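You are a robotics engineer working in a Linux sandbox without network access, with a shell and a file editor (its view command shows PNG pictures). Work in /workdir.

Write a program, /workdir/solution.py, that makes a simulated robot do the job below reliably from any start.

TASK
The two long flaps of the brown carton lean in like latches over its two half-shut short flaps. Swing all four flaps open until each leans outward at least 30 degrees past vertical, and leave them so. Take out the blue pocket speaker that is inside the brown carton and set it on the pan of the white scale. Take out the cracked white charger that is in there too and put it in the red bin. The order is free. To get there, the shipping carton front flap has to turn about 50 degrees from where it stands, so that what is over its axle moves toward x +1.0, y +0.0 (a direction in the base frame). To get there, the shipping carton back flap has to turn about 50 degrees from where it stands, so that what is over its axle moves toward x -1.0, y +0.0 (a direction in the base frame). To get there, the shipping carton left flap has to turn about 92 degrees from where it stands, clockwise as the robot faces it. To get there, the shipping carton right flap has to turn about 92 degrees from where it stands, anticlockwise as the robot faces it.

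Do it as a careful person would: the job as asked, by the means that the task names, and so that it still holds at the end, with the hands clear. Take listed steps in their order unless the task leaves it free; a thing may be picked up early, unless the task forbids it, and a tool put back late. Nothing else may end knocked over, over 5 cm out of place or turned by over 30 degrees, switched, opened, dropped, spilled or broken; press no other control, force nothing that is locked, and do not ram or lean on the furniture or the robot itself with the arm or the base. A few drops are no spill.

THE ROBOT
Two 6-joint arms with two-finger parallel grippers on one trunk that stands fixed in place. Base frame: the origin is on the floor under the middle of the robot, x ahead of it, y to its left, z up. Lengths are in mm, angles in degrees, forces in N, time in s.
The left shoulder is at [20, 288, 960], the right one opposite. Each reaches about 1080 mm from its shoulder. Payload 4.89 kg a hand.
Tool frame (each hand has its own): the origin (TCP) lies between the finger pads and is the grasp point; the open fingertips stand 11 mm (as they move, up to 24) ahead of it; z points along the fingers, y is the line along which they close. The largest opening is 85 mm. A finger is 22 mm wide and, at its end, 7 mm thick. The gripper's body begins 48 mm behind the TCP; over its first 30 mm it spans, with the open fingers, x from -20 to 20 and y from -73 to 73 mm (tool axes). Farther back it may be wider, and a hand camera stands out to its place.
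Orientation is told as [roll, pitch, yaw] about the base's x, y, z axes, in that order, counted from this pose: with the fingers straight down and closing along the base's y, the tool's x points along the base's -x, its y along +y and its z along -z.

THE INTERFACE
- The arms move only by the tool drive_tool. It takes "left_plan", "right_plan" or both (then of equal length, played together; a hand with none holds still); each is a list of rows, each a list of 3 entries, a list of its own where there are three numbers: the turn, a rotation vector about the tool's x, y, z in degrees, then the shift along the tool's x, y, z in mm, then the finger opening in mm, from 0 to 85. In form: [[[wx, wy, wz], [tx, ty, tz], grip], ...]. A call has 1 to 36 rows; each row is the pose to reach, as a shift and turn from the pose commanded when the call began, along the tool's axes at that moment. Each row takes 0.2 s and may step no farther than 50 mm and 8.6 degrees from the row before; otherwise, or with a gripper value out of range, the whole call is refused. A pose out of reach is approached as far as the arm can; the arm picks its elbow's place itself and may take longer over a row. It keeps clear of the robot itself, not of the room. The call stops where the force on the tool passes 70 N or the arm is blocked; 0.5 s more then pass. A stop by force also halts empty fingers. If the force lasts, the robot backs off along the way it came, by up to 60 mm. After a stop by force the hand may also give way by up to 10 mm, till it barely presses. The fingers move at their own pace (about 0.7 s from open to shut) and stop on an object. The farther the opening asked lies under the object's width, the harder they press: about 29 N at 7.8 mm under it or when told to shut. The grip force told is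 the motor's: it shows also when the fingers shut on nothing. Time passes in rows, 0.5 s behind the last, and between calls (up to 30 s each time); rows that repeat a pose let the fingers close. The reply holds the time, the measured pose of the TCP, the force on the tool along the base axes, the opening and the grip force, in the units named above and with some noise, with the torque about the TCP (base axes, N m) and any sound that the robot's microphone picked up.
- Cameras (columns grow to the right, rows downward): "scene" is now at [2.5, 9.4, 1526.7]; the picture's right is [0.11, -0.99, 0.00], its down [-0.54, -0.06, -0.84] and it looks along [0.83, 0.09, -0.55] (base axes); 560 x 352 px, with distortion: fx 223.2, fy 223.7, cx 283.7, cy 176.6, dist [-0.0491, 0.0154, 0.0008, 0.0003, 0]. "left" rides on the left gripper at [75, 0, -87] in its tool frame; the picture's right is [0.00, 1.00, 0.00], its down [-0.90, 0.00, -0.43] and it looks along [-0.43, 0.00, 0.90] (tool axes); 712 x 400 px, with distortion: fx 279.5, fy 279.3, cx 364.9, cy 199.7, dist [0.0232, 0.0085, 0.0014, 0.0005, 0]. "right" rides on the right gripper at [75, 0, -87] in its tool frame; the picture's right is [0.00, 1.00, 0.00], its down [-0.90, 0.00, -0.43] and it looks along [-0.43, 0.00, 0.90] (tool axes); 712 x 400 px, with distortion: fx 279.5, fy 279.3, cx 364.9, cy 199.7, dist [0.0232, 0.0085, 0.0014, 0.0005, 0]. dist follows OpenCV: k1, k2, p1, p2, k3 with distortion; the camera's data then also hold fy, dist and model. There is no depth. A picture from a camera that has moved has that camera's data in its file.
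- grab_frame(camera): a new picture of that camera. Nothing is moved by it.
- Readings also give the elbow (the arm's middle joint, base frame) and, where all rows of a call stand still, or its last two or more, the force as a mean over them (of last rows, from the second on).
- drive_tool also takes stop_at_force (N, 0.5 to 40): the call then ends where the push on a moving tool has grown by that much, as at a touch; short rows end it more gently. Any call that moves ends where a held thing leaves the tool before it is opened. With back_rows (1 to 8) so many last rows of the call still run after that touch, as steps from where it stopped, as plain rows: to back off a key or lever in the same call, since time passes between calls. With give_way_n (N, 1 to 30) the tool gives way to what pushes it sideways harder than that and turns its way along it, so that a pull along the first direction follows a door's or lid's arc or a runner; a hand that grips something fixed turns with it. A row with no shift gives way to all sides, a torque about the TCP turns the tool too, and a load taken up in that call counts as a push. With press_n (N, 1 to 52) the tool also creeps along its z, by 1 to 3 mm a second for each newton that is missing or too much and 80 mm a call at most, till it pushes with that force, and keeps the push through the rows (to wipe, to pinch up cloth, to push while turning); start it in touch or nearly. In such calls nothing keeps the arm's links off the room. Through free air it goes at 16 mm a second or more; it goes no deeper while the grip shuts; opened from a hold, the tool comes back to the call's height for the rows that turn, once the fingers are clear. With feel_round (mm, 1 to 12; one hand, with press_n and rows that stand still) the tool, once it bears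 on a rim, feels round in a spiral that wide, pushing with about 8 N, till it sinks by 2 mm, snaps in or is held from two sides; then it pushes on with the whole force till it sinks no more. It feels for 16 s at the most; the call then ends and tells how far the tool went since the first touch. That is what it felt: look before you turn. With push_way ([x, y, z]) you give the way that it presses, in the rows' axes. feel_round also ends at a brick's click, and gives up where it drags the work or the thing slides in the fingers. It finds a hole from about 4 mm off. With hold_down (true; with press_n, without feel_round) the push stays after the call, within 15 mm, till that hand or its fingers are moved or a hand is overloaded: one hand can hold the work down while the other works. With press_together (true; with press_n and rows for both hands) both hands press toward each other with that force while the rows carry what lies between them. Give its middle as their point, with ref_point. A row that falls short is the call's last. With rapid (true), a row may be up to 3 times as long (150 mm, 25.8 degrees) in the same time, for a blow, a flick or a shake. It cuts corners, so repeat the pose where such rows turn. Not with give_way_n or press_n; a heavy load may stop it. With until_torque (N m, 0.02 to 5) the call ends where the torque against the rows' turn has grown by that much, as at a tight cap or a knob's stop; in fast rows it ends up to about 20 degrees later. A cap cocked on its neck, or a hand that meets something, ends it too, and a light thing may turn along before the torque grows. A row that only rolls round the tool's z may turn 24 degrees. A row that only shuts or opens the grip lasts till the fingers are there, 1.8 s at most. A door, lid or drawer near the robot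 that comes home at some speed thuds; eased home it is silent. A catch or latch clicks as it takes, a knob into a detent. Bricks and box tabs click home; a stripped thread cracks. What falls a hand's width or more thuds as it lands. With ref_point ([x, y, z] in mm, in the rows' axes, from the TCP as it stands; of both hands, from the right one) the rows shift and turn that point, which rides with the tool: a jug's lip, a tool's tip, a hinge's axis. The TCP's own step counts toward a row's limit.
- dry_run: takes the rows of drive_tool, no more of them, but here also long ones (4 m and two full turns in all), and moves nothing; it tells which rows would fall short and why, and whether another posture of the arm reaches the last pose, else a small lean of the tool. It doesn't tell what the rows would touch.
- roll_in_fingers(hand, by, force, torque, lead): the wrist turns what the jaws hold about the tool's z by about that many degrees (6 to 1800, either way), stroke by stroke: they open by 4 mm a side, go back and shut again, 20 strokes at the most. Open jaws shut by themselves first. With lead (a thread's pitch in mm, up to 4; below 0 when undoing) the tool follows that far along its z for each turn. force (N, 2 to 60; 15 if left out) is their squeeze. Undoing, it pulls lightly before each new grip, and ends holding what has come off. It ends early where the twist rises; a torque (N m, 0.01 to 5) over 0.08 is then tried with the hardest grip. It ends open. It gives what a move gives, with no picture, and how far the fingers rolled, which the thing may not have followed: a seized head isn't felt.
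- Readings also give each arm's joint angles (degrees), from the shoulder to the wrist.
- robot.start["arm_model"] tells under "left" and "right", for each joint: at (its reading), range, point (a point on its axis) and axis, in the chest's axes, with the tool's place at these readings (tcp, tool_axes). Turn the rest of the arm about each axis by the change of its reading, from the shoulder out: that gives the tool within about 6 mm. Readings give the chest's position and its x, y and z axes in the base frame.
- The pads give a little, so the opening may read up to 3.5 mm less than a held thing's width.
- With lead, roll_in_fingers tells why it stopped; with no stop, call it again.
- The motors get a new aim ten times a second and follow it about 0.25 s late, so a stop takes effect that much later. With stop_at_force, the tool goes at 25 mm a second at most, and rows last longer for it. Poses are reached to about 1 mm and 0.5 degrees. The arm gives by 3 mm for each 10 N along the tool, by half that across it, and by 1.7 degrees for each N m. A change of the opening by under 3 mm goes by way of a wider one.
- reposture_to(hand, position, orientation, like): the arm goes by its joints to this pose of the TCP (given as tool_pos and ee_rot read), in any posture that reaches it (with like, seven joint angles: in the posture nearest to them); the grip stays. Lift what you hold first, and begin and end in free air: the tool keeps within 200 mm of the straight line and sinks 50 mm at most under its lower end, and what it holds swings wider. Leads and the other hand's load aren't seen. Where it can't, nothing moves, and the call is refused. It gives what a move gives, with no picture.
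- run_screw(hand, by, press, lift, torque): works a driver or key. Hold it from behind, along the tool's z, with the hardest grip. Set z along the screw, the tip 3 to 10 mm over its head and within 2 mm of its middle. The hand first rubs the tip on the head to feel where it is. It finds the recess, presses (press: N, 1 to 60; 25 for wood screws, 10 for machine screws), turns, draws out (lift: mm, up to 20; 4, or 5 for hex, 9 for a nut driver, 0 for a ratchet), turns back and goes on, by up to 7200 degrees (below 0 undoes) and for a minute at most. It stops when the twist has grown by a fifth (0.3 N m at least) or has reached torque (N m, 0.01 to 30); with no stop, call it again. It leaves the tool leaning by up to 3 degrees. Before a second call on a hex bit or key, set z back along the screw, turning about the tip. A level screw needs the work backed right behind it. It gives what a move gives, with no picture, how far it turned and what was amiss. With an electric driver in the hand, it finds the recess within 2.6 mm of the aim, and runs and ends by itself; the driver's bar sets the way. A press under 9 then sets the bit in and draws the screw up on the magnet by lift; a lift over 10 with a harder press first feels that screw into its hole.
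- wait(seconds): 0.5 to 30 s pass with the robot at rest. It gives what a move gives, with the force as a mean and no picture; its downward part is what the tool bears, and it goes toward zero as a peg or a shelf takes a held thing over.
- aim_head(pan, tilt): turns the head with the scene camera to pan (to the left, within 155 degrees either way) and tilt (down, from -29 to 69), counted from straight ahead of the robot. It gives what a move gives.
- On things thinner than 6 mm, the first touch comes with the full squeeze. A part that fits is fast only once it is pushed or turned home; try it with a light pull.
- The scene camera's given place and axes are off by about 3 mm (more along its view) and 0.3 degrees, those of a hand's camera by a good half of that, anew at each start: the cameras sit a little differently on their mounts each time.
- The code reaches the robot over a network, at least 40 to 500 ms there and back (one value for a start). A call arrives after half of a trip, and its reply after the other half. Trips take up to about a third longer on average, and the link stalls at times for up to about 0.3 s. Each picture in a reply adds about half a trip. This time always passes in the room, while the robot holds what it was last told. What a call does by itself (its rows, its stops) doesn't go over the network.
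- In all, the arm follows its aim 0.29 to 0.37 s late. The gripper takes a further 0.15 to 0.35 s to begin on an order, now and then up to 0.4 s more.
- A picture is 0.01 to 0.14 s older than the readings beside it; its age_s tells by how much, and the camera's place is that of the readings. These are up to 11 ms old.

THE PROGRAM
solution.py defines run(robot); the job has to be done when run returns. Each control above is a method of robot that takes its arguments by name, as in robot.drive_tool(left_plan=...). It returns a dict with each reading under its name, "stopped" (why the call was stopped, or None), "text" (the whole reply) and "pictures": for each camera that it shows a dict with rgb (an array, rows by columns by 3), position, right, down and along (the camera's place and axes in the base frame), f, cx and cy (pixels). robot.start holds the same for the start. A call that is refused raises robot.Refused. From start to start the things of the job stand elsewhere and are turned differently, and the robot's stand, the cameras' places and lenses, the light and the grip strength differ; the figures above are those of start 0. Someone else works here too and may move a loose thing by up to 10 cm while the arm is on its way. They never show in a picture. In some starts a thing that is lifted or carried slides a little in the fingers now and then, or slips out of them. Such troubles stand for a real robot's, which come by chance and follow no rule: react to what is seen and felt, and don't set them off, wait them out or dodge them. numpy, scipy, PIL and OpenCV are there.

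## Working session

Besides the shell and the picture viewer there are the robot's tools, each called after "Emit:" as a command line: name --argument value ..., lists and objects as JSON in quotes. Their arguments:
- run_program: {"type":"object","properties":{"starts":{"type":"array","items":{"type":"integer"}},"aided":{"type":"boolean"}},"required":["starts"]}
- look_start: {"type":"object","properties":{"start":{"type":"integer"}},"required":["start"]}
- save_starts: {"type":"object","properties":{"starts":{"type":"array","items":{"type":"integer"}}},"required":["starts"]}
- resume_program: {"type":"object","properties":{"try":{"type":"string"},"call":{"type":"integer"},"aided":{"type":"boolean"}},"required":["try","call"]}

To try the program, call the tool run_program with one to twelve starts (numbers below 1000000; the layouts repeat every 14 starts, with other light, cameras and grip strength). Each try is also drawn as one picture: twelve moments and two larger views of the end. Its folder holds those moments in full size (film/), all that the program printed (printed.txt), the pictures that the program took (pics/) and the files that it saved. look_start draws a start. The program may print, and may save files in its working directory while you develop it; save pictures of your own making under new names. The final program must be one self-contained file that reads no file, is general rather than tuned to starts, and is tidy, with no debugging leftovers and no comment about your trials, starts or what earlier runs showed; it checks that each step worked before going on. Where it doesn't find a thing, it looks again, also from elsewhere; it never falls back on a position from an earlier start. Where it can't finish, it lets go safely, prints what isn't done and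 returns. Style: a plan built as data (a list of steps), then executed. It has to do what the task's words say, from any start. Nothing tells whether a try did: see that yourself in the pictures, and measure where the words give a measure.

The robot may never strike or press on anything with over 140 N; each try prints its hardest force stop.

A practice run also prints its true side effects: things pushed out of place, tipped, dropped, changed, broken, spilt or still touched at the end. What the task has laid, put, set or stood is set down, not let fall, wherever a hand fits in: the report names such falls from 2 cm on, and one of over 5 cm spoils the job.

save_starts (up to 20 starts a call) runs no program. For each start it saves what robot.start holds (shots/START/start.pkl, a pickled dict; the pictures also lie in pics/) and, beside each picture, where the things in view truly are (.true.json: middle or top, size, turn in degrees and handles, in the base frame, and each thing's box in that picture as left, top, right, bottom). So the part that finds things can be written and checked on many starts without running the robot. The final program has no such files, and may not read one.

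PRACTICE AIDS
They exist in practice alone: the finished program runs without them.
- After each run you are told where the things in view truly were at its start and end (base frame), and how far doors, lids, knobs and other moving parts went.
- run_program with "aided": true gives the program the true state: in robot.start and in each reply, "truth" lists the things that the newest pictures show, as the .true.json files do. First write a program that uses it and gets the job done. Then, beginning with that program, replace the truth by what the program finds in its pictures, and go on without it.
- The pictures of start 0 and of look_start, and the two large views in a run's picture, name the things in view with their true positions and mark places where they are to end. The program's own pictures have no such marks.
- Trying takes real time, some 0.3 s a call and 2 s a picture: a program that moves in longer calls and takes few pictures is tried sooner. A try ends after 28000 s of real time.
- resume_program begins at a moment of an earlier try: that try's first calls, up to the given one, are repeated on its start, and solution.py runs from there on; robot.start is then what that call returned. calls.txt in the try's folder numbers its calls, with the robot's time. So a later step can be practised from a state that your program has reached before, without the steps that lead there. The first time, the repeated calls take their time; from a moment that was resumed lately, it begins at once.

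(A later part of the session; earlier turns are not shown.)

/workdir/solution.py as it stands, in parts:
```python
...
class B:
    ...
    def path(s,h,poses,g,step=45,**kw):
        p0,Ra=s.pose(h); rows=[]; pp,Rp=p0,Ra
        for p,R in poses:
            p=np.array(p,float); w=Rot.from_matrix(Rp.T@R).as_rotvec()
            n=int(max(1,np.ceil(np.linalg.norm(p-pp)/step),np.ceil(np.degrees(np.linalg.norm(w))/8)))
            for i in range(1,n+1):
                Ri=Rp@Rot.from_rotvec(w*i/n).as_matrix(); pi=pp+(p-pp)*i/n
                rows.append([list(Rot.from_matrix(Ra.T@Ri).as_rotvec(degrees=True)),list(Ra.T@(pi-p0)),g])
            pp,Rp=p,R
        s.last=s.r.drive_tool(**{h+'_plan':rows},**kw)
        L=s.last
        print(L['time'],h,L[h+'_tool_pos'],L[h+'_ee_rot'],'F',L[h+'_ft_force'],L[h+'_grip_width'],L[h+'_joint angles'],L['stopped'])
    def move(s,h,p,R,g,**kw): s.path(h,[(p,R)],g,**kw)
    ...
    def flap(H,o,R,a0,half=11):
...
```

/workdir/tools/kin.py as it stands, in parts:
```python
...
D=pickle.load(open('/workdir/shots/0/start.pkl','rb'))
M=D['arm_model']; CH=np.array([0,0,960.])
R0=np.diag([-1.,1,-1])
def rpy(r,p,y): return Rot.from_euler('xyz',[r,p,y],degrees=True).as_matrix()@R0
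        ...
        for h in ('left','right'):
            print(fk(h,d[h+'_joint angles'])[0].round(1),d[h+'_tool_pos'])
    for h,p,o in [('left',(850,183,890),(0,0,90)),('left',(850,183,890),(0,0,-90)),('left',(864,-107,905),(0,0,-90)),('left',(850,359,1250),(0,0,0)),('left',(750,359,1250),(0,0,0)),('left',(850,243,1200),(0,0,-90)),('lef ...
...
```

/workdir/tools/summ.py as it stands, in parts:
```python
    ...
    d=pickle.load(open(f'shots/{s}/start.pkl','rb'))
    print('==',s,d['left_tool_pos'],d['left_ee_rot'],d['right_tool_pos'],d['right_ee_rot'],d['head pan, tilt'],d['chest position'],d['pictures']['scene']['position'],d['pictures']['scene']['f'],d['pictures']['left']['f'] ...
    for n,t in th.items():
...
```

View /workdir/view/a.png

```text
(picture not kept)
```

```bash
cd /workdir; cat > tools/handshape.py <<'E'
import cv2,numpy as np,json,sys
sys.path.insert(0,'tools')
from kin import rpy
r='runs/003_start0/pics/'
def rect(n,p,o,plane):
    c=json.load(open(r+n+'.json')); im=cv2.imread(r+n+'.png'); R=rpy(*o)
    s=3; u,v=np.meshgrid(np.arange(-130,130,1/s),np.arange(-200,40,1/s))
    L=np.stack([u,0*u,v],-1) if plane=='x' else np.stack([0*u,u,v],-1)
    P=L.reshape(-1,3)@R.T+p
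    Rc=np.array([c['right'],c['down'],c['along']]); Q=(P-c['position'])@Rc.T
    K=np.array([[c['f'],0,c['cx']],[0,c['fy'],c['cy']],[0,0,1]])
    uv=cv2.projectPoints(Q,np.zeros(3),np.zeros(3),K,np.array(c['dist']))[0].reshape(u.shape+(2,)).astype(np.float32)
    out=cv2.remap(im,uv[...,0],uv[...,1],cv2.INTER_CUBIC); out=(255*(out/255.)**.6).astype(np.uint8)
    for x in range(-120,130,20): cv2.line(out,((x+130)*s,0),((x+130)*s,999),(0,255,255),1); cv2.putText(out,str(x),((x+130)*s,12),0,.4,(0,0,255))
    for z in range(-200,40,20): cv2.line(out,(0,(z+200)*s),(999,(z+200)*s),(0,255,255),1); cv2.putText(out,str(z),(0,(z+200)*s),0,.4,(0,0,255))
    return out
cv2.imwrite('view/a.png',np.hstack([rect('006_scene',[330.2,-18.9,1429.6],[20,-.3,-89.8],'x'),rect('008_scene',[329.8,-21.7,1430.2],[.1,-20,-.1],'y')]))
E
python3 tools/handshape.py
```

```text
(no output)
```

View /workdir/view/a.png

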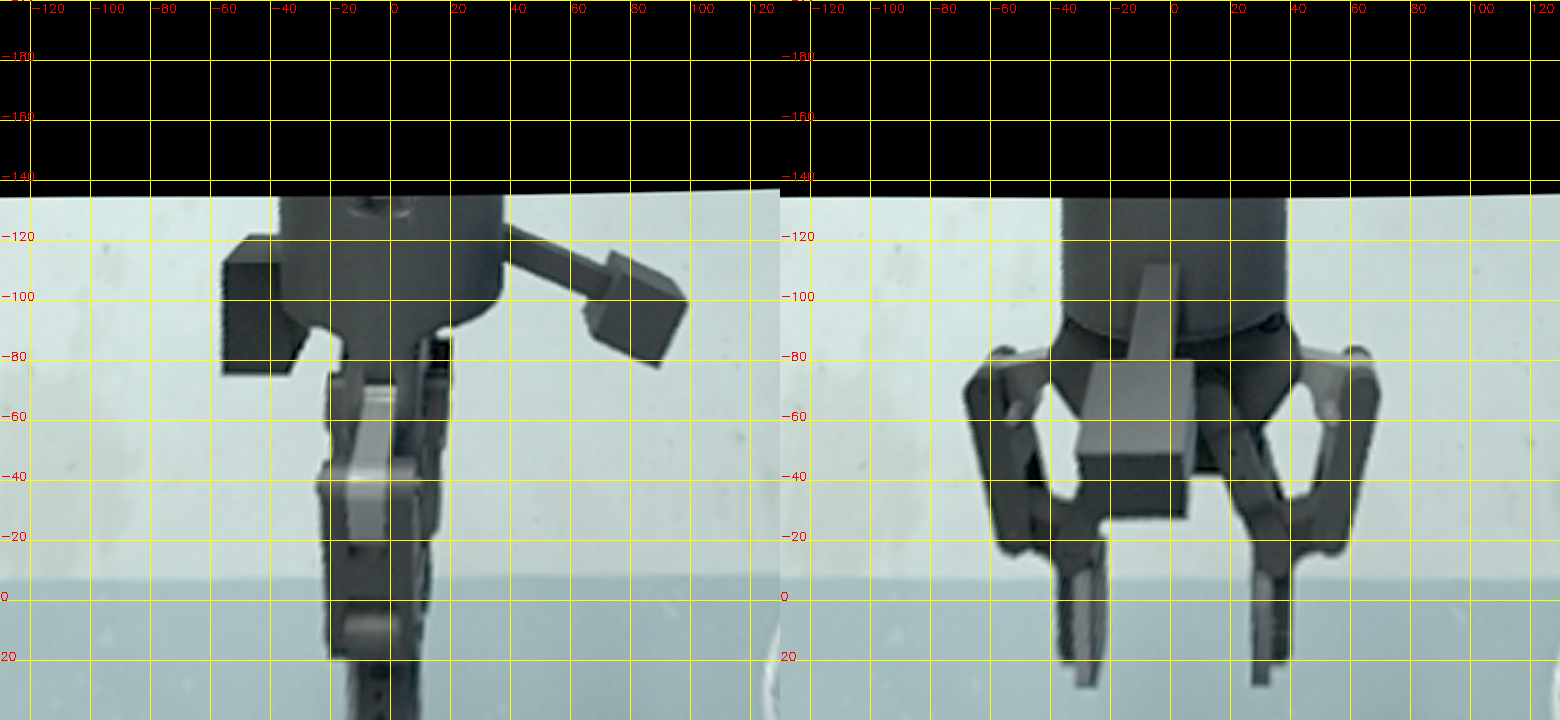

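```bash
cd /workdir; cat > tools/geo0.py <<'E'
import numpy as np, pickle, json, itertools
from scipy.spatial.transform import Rotation as Rot
UP=np.array([0,0,1.]); DOWN=np.diag([-1.,1,-1])
def turn(poses):
    poses=np.atleast_2d(poses); z=np.zeros(len(poses))
    return (Rot.from_rotvec(np.c_[poses[:,4],-poses[:,3],z],degrees=True)*Rot.from_rotvec(np.c_[z,z,poses[:,5]],degrees=True)).as_matrix()@DOWN
def tip(g): return 11+13*(1-(g/85)**2.5)
def hand_balls(g):
    t=tip(g); out=[]
    for s in(-1,1):
        for x in(-7,7):
            out+=[(x,s*(g/2+4),t-4,4),(x,s*(g/2+6),t-14,5),(x,s*(g/2+6),t-28,6),(x,s*(g/2+25),t-50,7),(x,s*(56+g*.13),-62-g*.27,7)]
    out+=[(0,y,-75,20) for y in(-22,0,22)]+[(0,0,z,39) for z in(-115,-145,-175)]
    out+=[(-48,y,z,6) for y in(-14,14) for z in(-91,-116)]
    out+=[(x,y,z,4) for y in(-9,9) for x,z in((70,-95),(86,-88),(93,-104),(77,-112))]+[(52,0,-115,7)]
    return np.array(out,float)
def arm(side,poses):
    R=turn(poses); z=R[:,:,2]; base=np.array([60,420*side,960.]); P=poses[:,:3]-242*z; r=P-base
    phi=np.arctan2(r[:,1],r[:,0])+side*np.arcsin(134/np.hypot(r[:,0],r[:,1]))
    u=np.c_[np.cos(phi),np.sin(phi),0*phi]; a=np.cross(UP,u); n=np.cross(z,a); n/=np.linalg.norm(n,axis=1)[:,None]
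    W=P-100*n; rho=((W-base)*u).sum(1); h=W[:,2]-960; D=np.hypot(rho,h)
    up=np.arctan2(h,rho)+np.arccos(np.clip((425**2+D**2-392**2)/(2*425*D),-1,1))
    E=base+425*(np.cos(up)[:,None]*u+np.sin(up)[:,None]*UP)-7*side*a; W1=W+127*side*a
    tw=np.degrees(np.arctan2((np.cross(R[:,:,0],n)*-z).sum(1),-(R[:,:,0]*n).sum(1)))
    guess=poses[:,5]-np.degrees(phi); tw+=360*np.round((guess-tw)/360)
    pts=[P+t*z for t in(-20,10,40)]+[W+t*n for t in(-15,20,60)]+[W+t*side*a for t in(30,60,90,120,147)]+[W1+t*(E-W1) for t in np.arange(.08,1,.08)]
    return D,tw,np.stack(pts,1),R
def rz(a): return Rot.from_euler('z',a,degrees=True).as_matrix()
def boxes(cx,cy,ang=58):
    B=[((cx,cy,760),np.eye(3),(2000,2000,100)),((cx,cy,863),np.eye(3),(115,155,3)),((cx-4,cy-350,869),np.eye(3),(110,85,9))]
    for o,d,w,hz in(((1,0,0),113,155,1035),((-1,0,0),113,155,1035),((0,1,0),153,112,1030),((0,-1,0),153,112,1030)):
        o=np.array(o,float); t=np.cross(UP,o); c=np.array([cx,cy,0])+d*o
        B.append((c+UP*945,np.c_[o,t,UP],(2,w,85)))
        dd=np.sin(np.radians(ang))*o+np.cos(np.radians(ang))*UP
        B.append((c+UP*hz+56*dd,np.c_[np.cross(t,dd),t,dd],(2,w,56)))
    return B
def dist(pts,B):
    best=np.full(pts.shape[:-1],1e9)
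    for c,R,h in B:
        q=np.abs((pts-c)@R)-h
        best=np.minimum(best,np.linalg.norm(np.maximum(q,0),axis=-1)+np.minimum(q.max(-1),0))
    return best
def clear(side,poses,g,B):
    D,tw,ap,R=arm(side,poses); hb=hand_balls(g)
    hp=poses[:,None,:3]+np.einsum('nij,kj->nki',R,hb[:,:3])
    return (dist(ap,B)-40).min(1),(dist(hp,B)-hb[:,3]).min(1),D,tw
def pose(p,spin,tilt):
    s=np.radians(spin); return np.r_[p,-tilt*np.cos(s),-tilt*np.sin(s),spin]
if __name__=='__main__':
    import kin
    q=np.array([[740,-29.9,1101.6,25,0,-90.],[700,100,1000,10,20,130]]); print(arm(1,q)[:2], [kin.ik('left',x[:3],turn(x)[0])[0].round() for x in q])
    L=[(750,179),(800,299),(831,250),(850,243),(750,297),(800,340),(850,359),(682,250),(800,263)]
    for cx,cy in L:
        B=boxes(cx,cy); print('==',cx,cy)
        for name,dy,zt,g in(('spk',-60,912-22+18,85),('chg',60,892-14+22,66)):
          for side in (1,-1):
            res=[]
            for tilt in range(-35,36,5):
                pk=np.array([pose((cx,cy+dy,zt),s,tilt) for s in(-90,90)])
                ca,ch,D,tw=clear(side,pk,g,B); c1=np.where((D<808)&(abs(tw)<170),np.minimum(ca,ch+10),-99)
                pl=np.array([pose((cx+14+ox,cy-350+oy,zt+12),s,tilt) for s in range(-210,211,15) for ox in(-20,0,20) for oy in(-20,0,20)])
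                ca,ch,D,tw=clear(side,pl,g,B); c2=np.where((D<808)&(abs(tw)<170),np.minimum(ca,ch+10),-99)
                res.append((min(c1.max(),c2.max()),tilt,c1.max(),c2.max(),pl[c2.argmax()]-[cx+14,cy-350,0,0,0,0]))
            b=max(res,key=lambda r:r[0]); print(name,side,'both %.0f tilt %d pick %.0f place %.0f'%b[:4],b[4].round(),'best pick %.0f best place %.0f'%(max(r[2] for r in res),max(r[3] for r in res)))
E
cd tools; python3 geo0.py
```

```text
(array([705.58533826, 662.64623729]), array([-64.86963968, 152.91900289])) [array([ 27.,  34.,   0.,  61., 117., 101., -65.]), array([ 23.,  33.,   0.,  72., 106., 112., 153.])]
== 750 179
spk 1 both 23 tilt -5 pick 40 place 23 [-20.  20. 920.   0.  -5. -90.] best pick 41 best place 23
spk -1 both 20 tilt 0 pick 20 place 41 [ -20.  -20.  920.   -0.   -0. -150.] best pick 20 best place 41
chg 1 both 17 tilt -5 pick 26 place 17 [-20.  20. 912.   0.  -5. -90.] best pick 26 best place 17
chg -1 both -18 tilt -20 pick -18 place 25 [ -20.  -20.  912.  -17.  -10. -150.] best pick -18 best place 27
== 800 299
spk 1 both 34 tilt -5 pick 40 place 34 [ -20.   20.  920.   -4.   -4. -135.] best pick 41 best place 34
spk -1 both -40 tilt -35 pick -40 place 38 [-20. -20. 920.  34.  -9. -15.] best pick -40 best place 41
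chg 1 both 26 tilt -5 pick 26 place 26 [ -20.   20.  912.   -4.   -2. -150.] best pick 27 best place 26
chg -1 both -99 tilt -35 pick -99 place 25 [-20. -20. 912.  34.  -9. -15.] best pick -99 best place 27
== 831 250
spk 1 both 14 tilt -10 pick 40 place 14 [-20.  20. 920.   5.  -9. -60.] best pick 41 best place 14
spk -1 both -35 tilt -35 pick -35 place 38 [-20. -20. 920.  34.  -9. -15.] best pick -35 best place 41
chg 1 both 8 tilt -10 pick 26 place 8 [-20.  20. 912.   5.  -9. -60.] best pick 26 best place 8
chg -1 both -99 tilt -35 pick -99 place 25 [-20. -20. 912.  34.  -9. -15.] best pick -99 best place 27
== 850 243
spk 1 both 5 tilt -15 pick 32 place 5 [-20.  20. 920.   8. -13. -60.] best pick 39 best place 5
spk -1 both -99 tilt -35 pick -99 place 38 [-20. -20. 920.  34.  -9. -15.] best pick -99 best place 41
chg 1 both -2 tilt 15 pick 26 place -2 [-20.  20. 912.   7. -13. 120.] best pick 26 best place -2
chg -1 both -99 tilt -35 pick -99 place 25 [-20. -20. 912.  34.  -9. -15.] best pick -99 best place 27
== 750 297
spk 1 both 40 tilt -10 pick 40 place 40 [ -20.    0.  920.  -10.   -0. -180.] best pick 41 best place 40
spk -1 both -14 tilt -20 pick -14 place 39 [ -20.  -20.  920.  -17.  -10. -150.] best pick -14 best place 41
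chg 1 both 26 tilt -5 pick 26 place 26 [ -20.  -20.  912.   -5.    1. -195.] best pick 27 best place 26
chg -1 both -99 tilt -35 pick -99 place 25 [-20. -20. 912.  34.  -9. -15.] best pick -99 best place 27
== 800 340
spk 1 both 39 tilt -5 pick 40 place 39 [ -20.   20.  920.   -5.   -0. -180.] best pick 41 best place 39
spk -1 both -99 tilt -35 pick -99 place 38 [-20. -20. 920.  34.  -9. -15.] best pick -99 best place 41
chg 1 both 26 tilt -5 pick 26 place 26 [ -20.    0.  912.   -5.   -0. -180.] best pick 27 best place 26
chg -1 both -99 tilt -35 pick -99 place 25 [-20. -20. 912.  34.  -9. -15.] best pick -99 best place 27
== 850 359
spk 1 both 28 tilt -5 pick 39 place 28 [ -20.   20.  920.   -1.   -5. -105.] best pick 40 best place 31
spk -1 both -99 tilt -35 pick -99 place 38 [-20. -20. 920.  34.  -9. -15.] best pick -99 best place 41
chg 1 both 22 tilt -5 pick 26 place 22 [ -20.   20.  912.   -1.   -5. -105.] best pick 27 best place 25
chg -1 both -99 tilt -35 pick -99 place 25 [-20. -20. 912.  34.  -9. -15.] best pick -99 best place 27
== 682 250
spk 1 both 40 tilt -10 pick 40 place 40 [ -20.  -20.  920.  -10.    3. -195.] best pick 41 best place 40
spk -1 both 21 tilt -5 pick 21 place 40 [ -20.  -20.  920.   -4.   -2. -150.] best pick 21 best place 41
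chg 1 both 26 tilt -5 pick 26 place 26 [ -20.  -20.  912.   -5.    1. -195.] best pick 26 best place 26
chg -1 both -23 tilt -20 pick -23 place 25 [ -20.  -20.  912.  -17.  -10. -150.] best pick -23 best place 27
== 800 263
spk 1 both 27 tilt -5 pick 40 place 27 [ -20.   20.  920.   -1.   -5. -105.] best pick 41 best place 27
spk -1 both -36 tilt -30 pick -36 place 38 [-20. -20. 920.  29.  -8. -15.] best pick -36 best place 41
chg 1 both 21 tilt -5 pick 26 place 21 [ -20.   20.  912.   -1.   -5. -105.] best pick 27 best place 21
chg -1 both -99 tilt -35 pick -99 place 25 [-20. -20. 912.  34.  -9. -15.] best pick -99 best place 27
```

```bash
cd /workdir; cat > parts/10_head.py <<'E'
"""Open the carton's four flaps, put the charger in the red bin and the speaker on the scale.

Lengths are in mm and angles in degrees, in the base frame. A hand pose is
[x, y, z, lean_x, lean_y, spin]: the fingers point down, spun about the vertical and then leaned
toward x and y. The job is the list PLAN at the end of the file.
"""
import itertools
from dataclasses import dataclass, replace

import cv2
import numpy as np
from scipy.spatial.transform import Rotation

UP = np.array([0.0, 0.0, 1.0])
HAND_DOWN = np.diag([-1.0, 1.0, -1.0])
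OTHER = {"left": "right", "right": "left"}

# ---------------------------------------------------------------- sizes of the things

BENCH_Z = 860.0
CARTON_SIZE, CARTON_FLOOR = (230.0, 310.0, 170.0), 6.0
SCALE_SIZE, PAN_SIZE, PAN_SHIFT = (220.0, 170.0, 18.0), (140.0, 146.0), 18.0
BIN_SIZE, BIN_WALL, BIN_FLOOR = (235.0, 150.0, 125.0), 7.0, 4.0
THING_SIZE = {"speaker": (108.0, 68.0, 46.0), "charger": (52.0, 46.0, 26.0)}
PRONGS = {"speaker": 0.0, "charger": 18.0}
FLAP_LENGTH = 112.0
FLAP_AIM, FLAP_ENOUGH = 56.0, 42.0


@dataclass(frozen=True)
class Flap:
    bearing: float      # the way it opens, from the carton's x
    out: float          # its hinge, from the carton's middle
    height: float       # its hinge, over the bench
    half_width: float
    ajar: float         # its angle past vertical before it is opened


FLAPS = {
    "back": Flap(180, 113, 175, 155, -3),
    "front": Flap(0, 113, 175, 155, -3),
    "right": Flap(90, 153, 170, 110, -45),
    "left": Flap(-90, 153, 170, 110, -45),
}


class Stuck(Exception):
    """A step cannot be finished."""


class Interrupted(Exception):
    """A move was stopped, or the held thing left the hand."""


# ---------------------------------------------------------------- geometry

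def heading(angle):
    angle = np.radians(angle)
    return np.stack([np.cos(angle), np.sin(angle), np.zeros_like(angle)], axis=-1)


def wrapped(angle, period=360.0):
    return (angle + period / 2) % period - period / 2


@dataclass(frozen=True)
class Block:
    """An upright box: the middle of its underside, its turn and its size."""
    x: float
    y: float
    z: float
    yaw: float
    size: tuple

    @property
    def foot(self):
        return np.array([self.x, self.y, self.z])

    @property
    def top(self):
        return self.z + self.size[2]

    @property
    def axes(self):
        return np.column_stack([heading(self.yaw), heading(self.yaw + 90), UP])

    def to_base(self, points):
        return np.asarray(points) @ self.axes.T + self.foot

    def to_own(self, points):
        return (np.asarray(points) - self.foot) @ self.axes

    def covers(self, points, margin=0.0):
        own = np.abs(self.to_own(points)[..., :2])
        return (own <= np.array(self.size[:2]) / 2 + margin).all(axis=-1)

    def corners(self):
        return self.to_base(np.array(list(itertools.product((-.5, .5), (-.5, .5), (0, 1)))) * self.size)

    def solid(self, slack=0.0):
        return self.foot + UP * self.size[2] / 2, self.axes, np.array(self.size) / 2, slack

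    def walls(self, thickness):
        middle, axes, half, _ = self.solid()
        return [(middle + sign * (half[k] - thickness / 2) * axes[:, k], axes,
                 np.where(np.arange(3) == k, thickness / 2, half), 0.0)
                for k in (0, 1) for sign in (-1, 1)]


def flap_frame(carton, flap, angle):
    """The middle of a flap's hinge, the way outward, along the hinge, and up the flap."""
    outward = heading(carton.yaw + flap.bearing)
    hinge = carton.foot + flap.out * outward + flap.height * UP
    angle = np.radians(angle)
    return hinge, outward, np.cross(UP, outward), np.sin(angle) * outward + np.cos(angle) * UP


def flap_solid(carton, flap, angle):
    hinge, _, along, up = flap_frame(carton, flap, angle)
    return (hinge + up * FLAP_LENGTH / 2, np.column_stack([np.cross(along, up), along, up]),
            np.array([2.0, flap.half_width, FLAP_LENGTH / 2]), 0.0)


def pan_of(scale):
    x, y, _ = scale.to_base([PAN_SHIFT, 0, 0])
    return Block(x, y, scale.top, scale.yaw, (*PAN_SIZE, 0.0))


def gaps(points, radii, solids):
    """For each set of balls, its least distance from the solids (middle, axes, half size, slack)."""
    points = points.astype(np.float32)
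    least = np.full(points.shape[:-1], np.inf, np.float32)
    for middle, axes, half, slack in solids:
        over = np.abs((points - np.float32(middle)) @ np.float32(axes)) - np.float32(half)
        outside = np.maximum(over, 0)
        inside = np.minimum(np.maximum(np.maximum(over[..., 0], over[..., 1]), over[..., 2]), 0)
        least = np.minimum(least, np.sqrt(np.einsum("...i,...i", outside, outside)) + inside + slack)
    return (least - radii).min(axis=-1)


E
cat > parts/20_arm.py <<'E'
# ---------------------------------------------------------------- the arms

def tool_axes(poses):
    poses = np.atleast_2d(poses)
    zero = np.zeros(len(poses))
    lean = Rotation.from_rotvec(np.column_stack([poses[:, 4], -poses[:, 3], zero]), degrees=True)
    spin = Rotation.from_rotvec(np.column_stack([zero, zero, poses[:, 5]]), degrees=True)
    return lean.as_matrix() @ spin.as_matrix() @ HAND_DOWN


def fingertip(opening):
    """How far the fingertips stand ahead of the TCP."""
    return 11 + 13 * (1 - (min(max(opening, 0), 85) / 85) ** 2.5)


def hand_balls(opening):
    """Balls (x, y, z, radius; tool frame) that outline the fingers, the body and the camera."""
    tip, half = fingertip(opening), opening / 2
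    finger = [(half + 4, tip - 4, 4), (half + 6, tip - 14, 5), (half + 6, tip - 28, 6),
              (half + 25, tip - 50, 7), (56 + 0.13 * opening, -62 - 0.27 * opening, 7)]
    balls = [(x, side * y, z, r) for side in (-1, 1) for x in (-7, 7) for y, z, r in finger]
    balls += [(0, y, -75, 20) for y in (-22, 0, 22)] + [(0, 0, z, 39) for z in (-115, -145, -175)]
    balls += [(-48, y, z, 6) for y in (-14, 14) for z in (-91, -116)] + [(52, 0, -115, 7)]
    balls += [(x, y, z, 4) for y in (-9, 9) for x, z in ((70, -95), (86, -88), (93, -104), (77, -112))]
    return np.array(balls, float)


def densify(waypoints, step, turn=7.0):
    """Poses through the waypoints in short steps; each waypoint comes twice, so no corner is cut."""
    path = []
    for a, b in zip(waypoints, waypoints[1:]):
        swing = np.hypot(*(b - a)[3:5]) + abs(b[5] - a[5])
        count = int(np.ceil(max(np.linalg.norm(b[:3] - a[:3]) / step, swing / turn, 1)))
        path += [a + (b - a) * k / count for k in range(1, count + 1)] + [b]
    return np.array(path)


def raised(pose, by):
    return pose + np.array([0, 0, by, 0, 0, 0])


class Arm:
    """The reach and the outline of one arm, elbow up."""
    LINK_RADIUS, SPARE_REACH, TWIST_LIMIT = 40.0, 9.0, 168.0

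    def __init__(self, hand, start):
        model = start["arm_model"][hand]
        joints = np.array(model["point"]) + start["chest position"]
        across = np.array(model["axis"][1])
        planar = joints - np.outer(joints @ across, across)
        self.side = 1 if hand == "left" else -1
        self.base = joints[0]
        self.upper, self.fore = (np.linalg.norm(planar[b] - planar[a]) for a, b in ((1, 3), (3, 4)))
        self.offset = abs((joints[5] - joints[0]) @ across)
        self.wrist_width = abs((joints[5] - joints[4]) @ across)
        to_tcp = np.array(model["tcp"]) - model["point"][5]
        self.wrist_length, self.tool = (abs(to_tcp @ model["axis"][k]) for k in (5, 6))

    def posture(self, poses):
        """For each pose: the reach to spare, the last joint's angle and balls along the links."""
        axes = tool_axes(poses)
        x, z = axes[:, :, 0], axes[:, :, 2]
        neck = poses[:, :3] - self.tool * z
        dx, dy = (neck - self.base)[:, :2].T
        bearing = np.degrees(np.arctan2(dy, dx) + self.side * np.arcsin(np.minimum(self.offset / np.hypot(dx, dy), 1)))
        ahead, across = heading(bearing), heading(bearing + 90)
        link = np.cross(z, across)
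        link /= np.linalg.norm(link, axis=1, keepdims=True)
        wrist = neck - self.wrist_length * link
        out, up = ((wrist - self.base) * ahead).sum(axis=1), wrist[:, 2] - self.base[2]
        span = np.hypot(out, up)
        bend = np.arccos(np.clip((self.upper ** 2 + span ** 2 - self.fore ** 2) / (2 * self.upper * span), -1, 1))
        rise = (np.arctan2(up, out) + bend)[:, None]
        elbow = self.base + self.upper * (np.cos(rise) * ahead + np.sin(rise) * UP)
        twist = np.degrees(np.arctan2((np.cross(link, x) * z).sum(axis=1), -(link * x).sum(axis=1)))
        twist += 360 * np.round((poses[:, 5] - bearing - twist) / 360)
        forearm_end = wrist + self.wrist_width * self.side * across
        balls = [neck + t * z for t in (-20, 10, 40)] + [wrist + t * link for t in (-15, 20, 60)]
        balls += [wrist + t * self.side * across for t in (30, 60, 90, 120, 147)]
        balls += [forearm_end + t * (elbow - forearm_end) for t in np.arange(0.08, 1, 0.08)]
        return self.upper + self.fore - self.SPARE_REACH - span, twist, np.stack(balls, axis=1)

    def outline(self, poses, opening):
        """Balls round the arm and its hand at each pose, and their radii."""
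        links, hand = self.posture(poses)[2], hand_balls(opening)
        placed = poses[:, None, :3] + hand[:, :3] @ tool_axes(poses).transpose(0, 2, 1)
        return np.concatenate([links, placed], axis=1), np.r_[np.full(links.shape[1], self.LINK_RADIUS), hand[:, 3]]

    def clearance(self, poses, opening, solids):
        """The room that each pose leaves round the arm; -inf where it cannot be reached."""
        spare, twist, _ = self.posture(poses)
        reached = (spare >= 0) & (np.abs(twist) <= self.TWIST_LIMIT)
        room = np.full(len(poses), -np.inf)
        if reached.any():
            room[reached] = gaps(*self.outline(poses[reached], opening), solids)
        return room

    def within_reach(self, poses, pivot=0.0):
        """The poses, each leaned outward as far as it takes, about the point `pivot` ahead of the TCP."""
        leans = np.arange(0.0, 61.0)
        centres = poses[:, :3] + pivot * tool_axes(poses)[:, :, 2]
        outward = centres[:, :2] - self.base[:2]
        outward /= np.linalg.norm(outward, axis=1, keepdims=True)
        trials = np.repeat(poses[:, None], len(leans), axis=1)
        trials[:, :, 3:5] += leans[:, None] * outward[:, None]
        flat = trials.reshape(-1, 6)
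        flat[:, :3] = np.repeat(centres, len(leans), axis=0) - pivot * tool_axes(flat)[:, :, 2]
        spare = self.posture(flat)[0].reshape(len(poses), -1)
        return trials[np.arange(len(poses)), np.minimum(spare, 0).argmax(axis=1)]


class Body:
    """The robot, moved by poses in the base frame."""
    TRAVEL_Z = 1185.0

    def __init__(self, robot):
        self.robot, self.reading = robot, robot.start
        self.arms = {hand: Arm(hand, robot.start) for hand in OTHER}
        self.grip = {hand: 85.0 for hand in OTHER}

    def axes(self, hand):
        return Rotation.from_euler("xyz", self.reading[hand + "_ee_rot"], degrees=True).as_matrix() @ HAND_DOWN

    def pose(self, hand):
        axes, joints = self.axes(hand), self.reading[hand + "_joint angles"]
        z = axes[:, 2]
        lean = np.degrees(np.arctan2(np.hypot(*z[:2]), -z[2])) * z[:2] / max(np.hypot(*z[:2]), 1e-9)
        spun = tool_axes(np.r_[0, 0, 0, lean, 0])[0].T @ axes
        roughly = self.arms[hand].side * (joints[6] - joints[0])
        spin = roughly + wrapped(-np.degrees(np.arctan2(spun[1, 0], spun[0, 0])) - roughly)
        return np.r_[self.reading[hand + "_tool_pos"], lean, spin]

    def opening(self, hand):
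        return self.reading[hand + "_grip_width"]

    def drive(self, hand, path, **options):
        """Follow a path; gives the reason if it was stopped."""
        for first in range(0, len(path), 36):
            part, here, axes = path[first:first + 36], self.pose(hand)[:3], self.axes(hand)
            turns = Rotation.from_matrix(axes.T @ tool_axes(part)).as_rotvec(degrees=True)
            rows = [[turn.tolist(), shift.tolist(), float(self.grip[hand])]
                    for turn, shift in zip(turns, (part[:, :3] - here) @ axes)]
            self.reading = self.robot.drive_tool(**{hand + "_plan": rows}, **options)
            if self.reading["stopped"]:
                return self.reading["stopped"]
        return None

    def path_to(self, hand, waypoints, step):
        here = self.pose(hand)
        path = self.arms[hand].within_reach(densify([here, *waypoints], step, turn=6.0))
        return np.array([pose for a, b in zip([here, *path], path) for pose in densify([a, b], 44.0)[:-1]])

    def move(self, hand, *waypoints, step=35.0):
        reason = self.drive(hand, self.path_to(hand, waypoints, step))
        if reason:
            raise Interrupted(reason)

    def feel(self, hand, *waypoints, force=5.0, step=4.0):
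        """Move slowly; tells whether something ended the move."""
        return self.drive(hand, self.path_to(hand, waypoints, step), stop_at_force=force) is not None

    def travel(self, hand, pose, step=35.0):
        """Go up clear of everything on the bench, across, and down to the pose."""
        ends = [raised(end, max(self.TRAVEL_Z - end[2], 0)) for end in (self.pose(hand), pose)]
        self.move(hand, *ends, pose, step=step)

    def rise(self, hand, step=25.0):
        here = self.pose(hand)
        if here[2] < self.TRAVEL_Z - 5:
            self.move(hand, raised(here, self.TRAVEL_Z - here[2]), step=step)

    def set_grip(self, hand, opening):
        self.grip[hand] = opening
        self.reading = self.robot.drive_tool(**{hand + "_plan": [[[0, 0, 0], [0, 0, 0], float(opening)]] * 3})

    def park(self, hand):
        self.travel(hand, np.array([430.0, self.arms[hand].base[1], 1300.0, 0.0, 0.0, 0.0]))

    def point_at(self, hand, target, distance, spin=0.0, lean=(0.0, 0.0)):
        """Aim the fingers, and so the camera, at a target from a distance."""
        pose = np.r_[target, lean, spin]
        pose[:3] -= distance * tool_axes(pose)[0, :, 2]
        self.travel(hand, self.arms[hand].within_reach(pose[None], pivot=distance)[0])

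    def view(self, camera):
        picture = self.robot.grab_frame(camera=camera)["pictures"][camera]
        return View(picture, [self.arms[hand].outline(self.pose(hand)[None], self.opening(hand)) for hand in OTHER])


E
cat > parts/40_plan.py <<'E'
# ---------------------------------------------------------------- choosing how to grip and where to set down

AMPLE_ROOM, LEAST_ROOM = 22.0, 3.0
SPINS = np.arange(-210.0, 211.0, 15.0)


@dataclass(frozen=True)
class Hold:
    """How a hand holds a thing: tilted and shifted toward the hand camera's side, along the thing."""
    hand: str
    tilt: float
    shift: float


def grip_depth(size):
    return min(0.58 * size[2], 22.0)


def open_width(size):
    return min(size[1] + 20.0, 85.0)


def hold_poses(size, spots, tilt, shift, roll=0.0):
    """The hand's poses on a thing that stands at the spots (x, y, z, the hand's spin)."""
    camera_side, sideways = -heading(spots[:, 3]), heading(spots[:, 3] + 90)
    depth = grip_depth(size)
    pads = spots[:, :3] + shift * camera_side + (size[2] - depth / 2) * UP
    poses = np.column_stack([pads, (tilt * camera_side + roll * sideways)[:, :2], spots[:, 3]])
    poses[:, :3] -= (fingertip(size[1]) - depth / 2) * tool_axes(poses)[:, :, 2]
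    return poses


def spots_in(place, alongs, acrosses, spins):
    points = place.to_base([(a, b, 0) for a in alongs for b in acrosses])
    return np.array([(*point, spin) for point in points for spin in spins])


def rim_points(name, size, spots):
    """Points round the top of a thing at each spot, with room for prongs at either end."""
    length, width = size[0] / 2, size[1] / 2
    own = [(a * length, b * width) for a in (-1, 0, 1) for b in (-1, 1)]
    own += [(a * (length + PRONGS[name]), b * 9.0) for a in (-1, 1) for b in (-1, 1)]
    return np.stack([spots[:, :3] + a * heading(spots[:, 3]) + b * heading(spots[:, 3] + 90) + size[2] * UP
                     for a, b in own], axis=1)


class Planner:
    """Rates grips and spots for one thing by the room that they leave round the arm."""

    def __init__(self, arms, name, thing, solids):
        self.arms, self.name, self.thing, self.size, self.solids = arms, name, thing, thing.size, solids

    def holds(self, hand):
        spare = self.size[0] / 2 - 30
        shifts = (0.0, -spare, spare) if spare > 10 else (0.0,)
        return [Hold(hand, tilt, shift) for tilt in np.arange(-25.0, 26.0, 5.0) for shift in shifts]

    def room(self, hold, spots, roll=0.0):
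        poses = hold_poses(self.size, spots, hold.tilt, hold.shift, roll)
        return np.minimum(self.arms[hold.hand].clearance(poses, open_width(self.size), self.solids), AMPLE_ROOM)

    def room_above(self, hold, pose):
        arm = self.arms[hold.hand]
        path = arm.within_reach(densify([pose, raised(pose, Body.TRAVEL_Z - pose[2])], 20.0))
        return min(gaps(*arm.outline(path, open_width(self.size)), self.solids).min(), AMPLE_ROOM)

    def spot_scores(self, hold, spots, costs):
        thing_room = gaps(rim_points(self.name, self.size, spots), 0.0, self.solids)
        room = np.minimum(self.room(hold, spots), thing_room)
        return np.where(room >= LEAST_ROOM, room - costs, -np.inf)

    def best_spot(self, hold, spots, costs):
        """The score and the pose of the best spot to set the thing down with this hold."""
        scores, best = self.spot_scores(hold, spots, costs), (-np.inf, None)
        for k in np.argsort(-scores)[:12]:
            if scores[k] <= best[0]:
                break
            pose = hold_poses(self.size, spots[k:k + 1], hold.tilt, hold.shift)[0]
            above = self.room_above(hold, pose)
            if above >= LEAST_ROOM and min(scores[k], above - costs[k]) > best[0]:
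                best = min(scores[k], above - costs[k]), pose
        return best

    def best_grasp(self, hold):
        """The score and the pose of the best way to take the thing with this hold."""
        spots = np.array([(*self.thing.foot, wrapped(self.thing.yaw, 180) + turn) for turn in (-180, 0, 180)])
        best = (-np.inf, None)
        for roll in (0.0, -8.0, 8.0, -16.0, 16.0, -24.0, 24.0):
            cost = 0.5 * abs(roll) + 0.02 * np.abs(spots[:, 3])
            scores = self.room(hold, spots, roll)
            for k in np.flatnonzero((scores >= LEAST_ROOM) & (scores - cost > best[0])):
                pose = hold_poses(self.size, spots[k:k + 1], hold.tilt, hold.shift, roll)[0]
                room = min(scores[k], self.room_above(hold, pose))
                if room >= LEAST_ROOM and room - cost[k] > best[0]:
                    best = room - cost[k], pose
        return best

    def best_hold(self, hand, spots, costs):
        """The score, the hold and the grasp pose that serve best to bring the thing to one of the spots."""
        best = (-np.inf, None, None)
        rated = [(0.1 * abs(hold.tilt) + 0.1 * abs(hold.shift), hold) for hold in self.holds(hand)]
        for cost, hold in sorted(rated, key=lambda pair: pair[0]):
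            grasp_score, grasp = self.best_grasp(hold)
            if grasp is not None and grasp_score + AMPLE_ROOM - costs.min() - cost > best[0]:
                score = grasp_score + self.best_spot(hold, spots, costs)[0] - cost
                if score > best[0]:
                    best = score, hold, grasp
        return best

    def relay_costs(self, hand, spots, goal_spots, goal_costs):
        """What each spot costs the hand that is to take the thing on from there to its goal."""
        best = np.full(len(spots), -np.inf)
        for hold in self.holds(hand):
            onward = self.spot_scores(hold, goal_spots, goal_costs).max()
            for turn in (-360, -180, 0, 180, 360) if np.isfinite(onward) else ():
                room = self.room(hold, spots + (0, 0, 0, turn))
                best = np.maximum(best, np.where(room >= LEAST_ROOM, room + onward, -np.inf))
        return best.max() - best if np.isfinite(best.max()) else np.full(len(spots), np.inf)


def bin_spots(red_bin):
    floor = replace(red_bin, z=red_bin.z + BIN_FLOOR)
    spins = [spin for spin in wrapped(red_bin.yaw, 15) + SPINS]
    spots = spots_in(floor, (-15, 0, 15), np.arange(-20, 21, 4), spins)
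    return spots, 0.05 * np.abs(floor.to_own(spots[:, :3])[:, 0]) + 0.005 * np.abs(spots[:, 3])


def pan_spots(scale, size):
    """Spots that leave the whole thing on the pan."""
    pan = pan_of(scale)
    spots = spots_in(pan, (-24, -12, 0, 12), (-12, 0, 12), wrapped(pan.yaw, 15) + SPINS)
    whole = [pan.covers(Block(*spot, size).corners(), -3.0).all() for spot in spots]
    spots = spots[whole]
    return spots, 0.15 * np.linalg.norm(spots[:, :3] - pan.foot, axis=1) + 0.005 * np.abs(spots[:, 3])


def relay_spots(scale):
    """Spots on the scale, clear of its button, where one hand can leave a thing for the other."""
    pan = pan_of(scale)
    spots = spots_in(pan, (-35, -18, 0), (-18, 0, 18, 35), wrapped(pan.yaw, 15) + SPINS)
    return spots, 0.1 * np.linalg.norm(spots[:, :3] - pan.foot, axis=1) + 0.005 * np.abs(spots[:, 3])


E
cat > tools/testplan.py <<'E'
import pickle,time,sys
for p in ('10_head','20_arm','40_plan'): exec(open(f'/workdir/parts/{p}.py').read())
np.set_printoptions(suppress=True,precision=0)
st=pickle.load(open('/workdir/shots/0/start.pkl','rb')); arms={h:Arm(h,st) for h in OTHER}
for cx,cy,bx,by,byaw in [(750,179,688,-434,84),(831,250,760,-380,20),(850,243,780,-400,-10),(850,359,792,-267,-52),(682,250,618,-349,104),(750,216,671,-388,164),(800,340,745,-267,-48)]:
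    C=Block(cx,cy,860,0,CARTON_SIZE); S=Block(cx-4,cy-350,860,0,SCALE_SIZE); Bn=Block(bx,by,860,byaw,BIN_SIZE)
    sp=Block(cx,cy-60,866,90,THING_SIZE['speaker']); ch=Block(cx,cy+60,866,90,THING_SIZE['charger'])
    sol=C.walls(4)+[flap_solid(C,f,56) for f in FLAPS.values()]+Bn.walls(7)+[S.solid(15),Block(700,0,760,0,(3000,3000,100)).solid(15)]
    print('==',cx,cy)
    t=time.time(); P=Planner(arms,'charger',ch,sol+[sp.solid()]); gs,gc=bin_spots(Bn)
    print('direct',[P.best_hold(h,gs,gc)[0] for h in OTHER],round(time.time()-t,1))
    rs,rc=relay_spots(S); rc=rc+P.relay_costs('right',rs,gs,gc); sc,hold,g=P.best_hold('left',rs,rc); s2,pl=P.best_spot(hold,rs,rc)
    print('relay',round(sc),hold,g,round(s2),pl-np.r_[pan_of(S).foot,0,0,0],P.room_above(hold,pl),round(time.time()-t,1))
    k=np.argmin(np.abs(hold_poses(ch.size,rs,hold.tilt,hold.shift)-pl).sum(1))
    t=time.time(); P=Planner(arms,'charger',Block(*rs[k],ch.size),sol+[sp.solid()]); sc,hold,g=P.best_hold('right',gs,gc); s2,pl=P.best_spot(hold,gs,gc)
    print('  bin',round(sc),hold,g,round(s2),Bn.to_own(pl[:3]),pl[5]-byaw,round(time.time()-t,1))
    t=time.time(); P=Planner(arms,'speaker',sp,sol); gs,gc=pan_spots(S,sp.size); sc,hold,g=P.best_hold('left',gs,gc)
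    if hold is None: print('spk none'); continue
    s2,pl=P.best_spot(hold,gs,gc); print('spk',round(sc),hold,g,round(s2),pl-np.r_[pan_of(S).foot,0,0,0],P.room_above(hold,pl),round(time.time()-t,1))
E
python3 tools/testplan.py | sed 's/np.float64//g'
```

```text
== 750 179
direct [-inf, -inf] 1.2
relay 33 Hold(hand='left', tilt=(-5.0), shift=0.0) [750. 238. 898.   0.   5.  90.] 13 [-36.  34.  32.   3.   4.  60.] 21.617460250854492 3.7
  bin 32 Hold(hand='right', tilt=(-5.0), shift=0.0) [ 728. -137.  910.    3.    4.   60.] 12 [ 0. 13. 36.] -90.0 1.1
spk 34 Hold(hand='left', tilt=(-5.0), shift=24.0) [750. 143. 907.   0.  -5. -90.] 17 [-21.  12.  41.   4.  -2. -30.] 17.349613189697266 1.9
== 831 250
direct [-inf, -inf] 0.7
relay 25 Hold(hand='left', tilt=(-5.0), shift=0.0) [831. 309. 898.   0.   5.  90.] 5 [-36.  19.  32.   4.  -2. -30.] 12.866401672363281 2.7
  bin 30 Hold(hand='right', tilt=(-5.0), shift=0.0) [811. -83. 910.  -4.   2. 150.] 12 [-0. 13. 36.] -90.0 1.2
spk 24 Hold(hand='left', tilt=(-10.0), shift=24.0) [831. 215. 906.   0. -10. -90.] 7 [-37.  12.  40.  10.   0.   0.] 15.156116485595703 0.6
== 850 243
direct [-inf, -inf] 0.3Traceback (most recent call last):
  File "/workdir/tools/testplan.py", line 12, in <module>
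    rs,rc=relay_spots(S); rc=rc+P.relay_costs('right',rs,gs,gc); sc,hold,g=P.best_hold('left',rs,rc); s2,pl=P.best_spot(hold,rs,rc)
                                                                                                            ~~~~~~~~~~~^^^^^^^^^^^^
  File "<string>", line 74, in best_spot
  File "<string>", line 69, in spot_scores
  File "<string>", line 59, in room
AttributeError: 'NoneType' object has no attribute 'tilt'
```

```bash
cd /workdir; cat > tools/testfar.py <<'E'
import pickle,time,sys
for p in ('10_head','20_arm','40_plan'): exec(open(f'/workdir/parts/{p}.py').read())
np.set_printoptions(suppress=True,precision=0,linewidth=150)
st=pickle.load(open('/workdir/shots/0/start.pkl','rb')); arms={h:Arm(h,st) for h in OTHER}
cx,cy=850,243
C=Block(cx,cy,860,0,CARTON_SIZE); S=Block(cx-4,cy-350,860,0,SCALE_SIZE)
ch=Block(cx,cy+60,866,90,THING_SIZE['charger'])
for ang in (56,58.5):
  sol=C.walls(4)+[flap_solid(C,f,ang) for f in FLAPS.values()]+[S.solid(15)]
  P=Planner(arms,'charger',ch,sol); pan=pan_of(S)
  for ox in (0,-20,-35,-50,-70):
    row=[]
    for oy in (0,20,35,50):
        best=(-99,0,0,0)
        for tilt in np.arange(-20,21,2.5):
            sp=spots_in(pan,(ox,),(oy,),SPINS); h=Hold('left',tilt,0); r=P.room(h,sp); k=r.argmax()
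            if r[k]>best[0]:
                pose=hold_poses(ch.size,sp[k:k+1],tilt,0)[0]; best=(r[k],tilt,sp[k,3],P.room_above(h,pose))
        row.append('%4.0f t%3.0f s%4.0f a%3.0f |'%best)
    print(ox,*row)
E
python3 tools/testfar.py
```

```text
0  -17 t-18 s -45 a -4 |  -11 t-15 s -45 a -5 |   -8 t-12 s -30 a -2 |   -6 t-12 s -30 a -8 |
-20   -9 t-15 s -60 a -2 |   -4 t-12 s -60 a -5 |   -1 t-10 s -45 a -6 |    2 t -8 s -30 a -9 |
-35   -4 t-15 s -45 a  9 |    2 t-12 s -45 a -6 |    5 t-10 s -30 a -2 |    7 t -8 s -15 a -7 |
-50    2 t-12 s -60 a -4 |    7 t-10 s -60 a -3 |   11 t -8 s -45 a -5 |   11 t -5 s   0 a -8 |
-70    9 t-10 s -75 a -4 |   13 t -5 s -60 a -4 |   16 t -2 s -30 a -1 |   18 t -2 s  30 a -6 |
0  -12 t-18 s -45 a -1 |   -8 t-15 s -45 a -4 |   -5 t-12 s -30 a -7 |   -2 t-12 s -15 a -5 |
-20   -5 t-15 s -60 a -3 |    1 t-12 s -60 a -4 |    4 t-10 s -45 a -6 |    5 t -8 s -15 a -4 |
-35    0 t-15 s -45 a  5 |    5 t-12 s -45 a -1 |    8 t-10 s -30 a -7 |   11 t-10 s   0 a -5 |
-50    6 t-12 s -60 a -3 |   11 t-10 s -60 a -5 |   14 t -8 s -30 a -7 |   15 t -8 s  15 a -8 |
-70   13 t-10 s -75 a  0 |   18 t -8 s -75 a -4 |   19 t -2 s -30 a -5 |   21 t -5 s  45 a -3 |
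```

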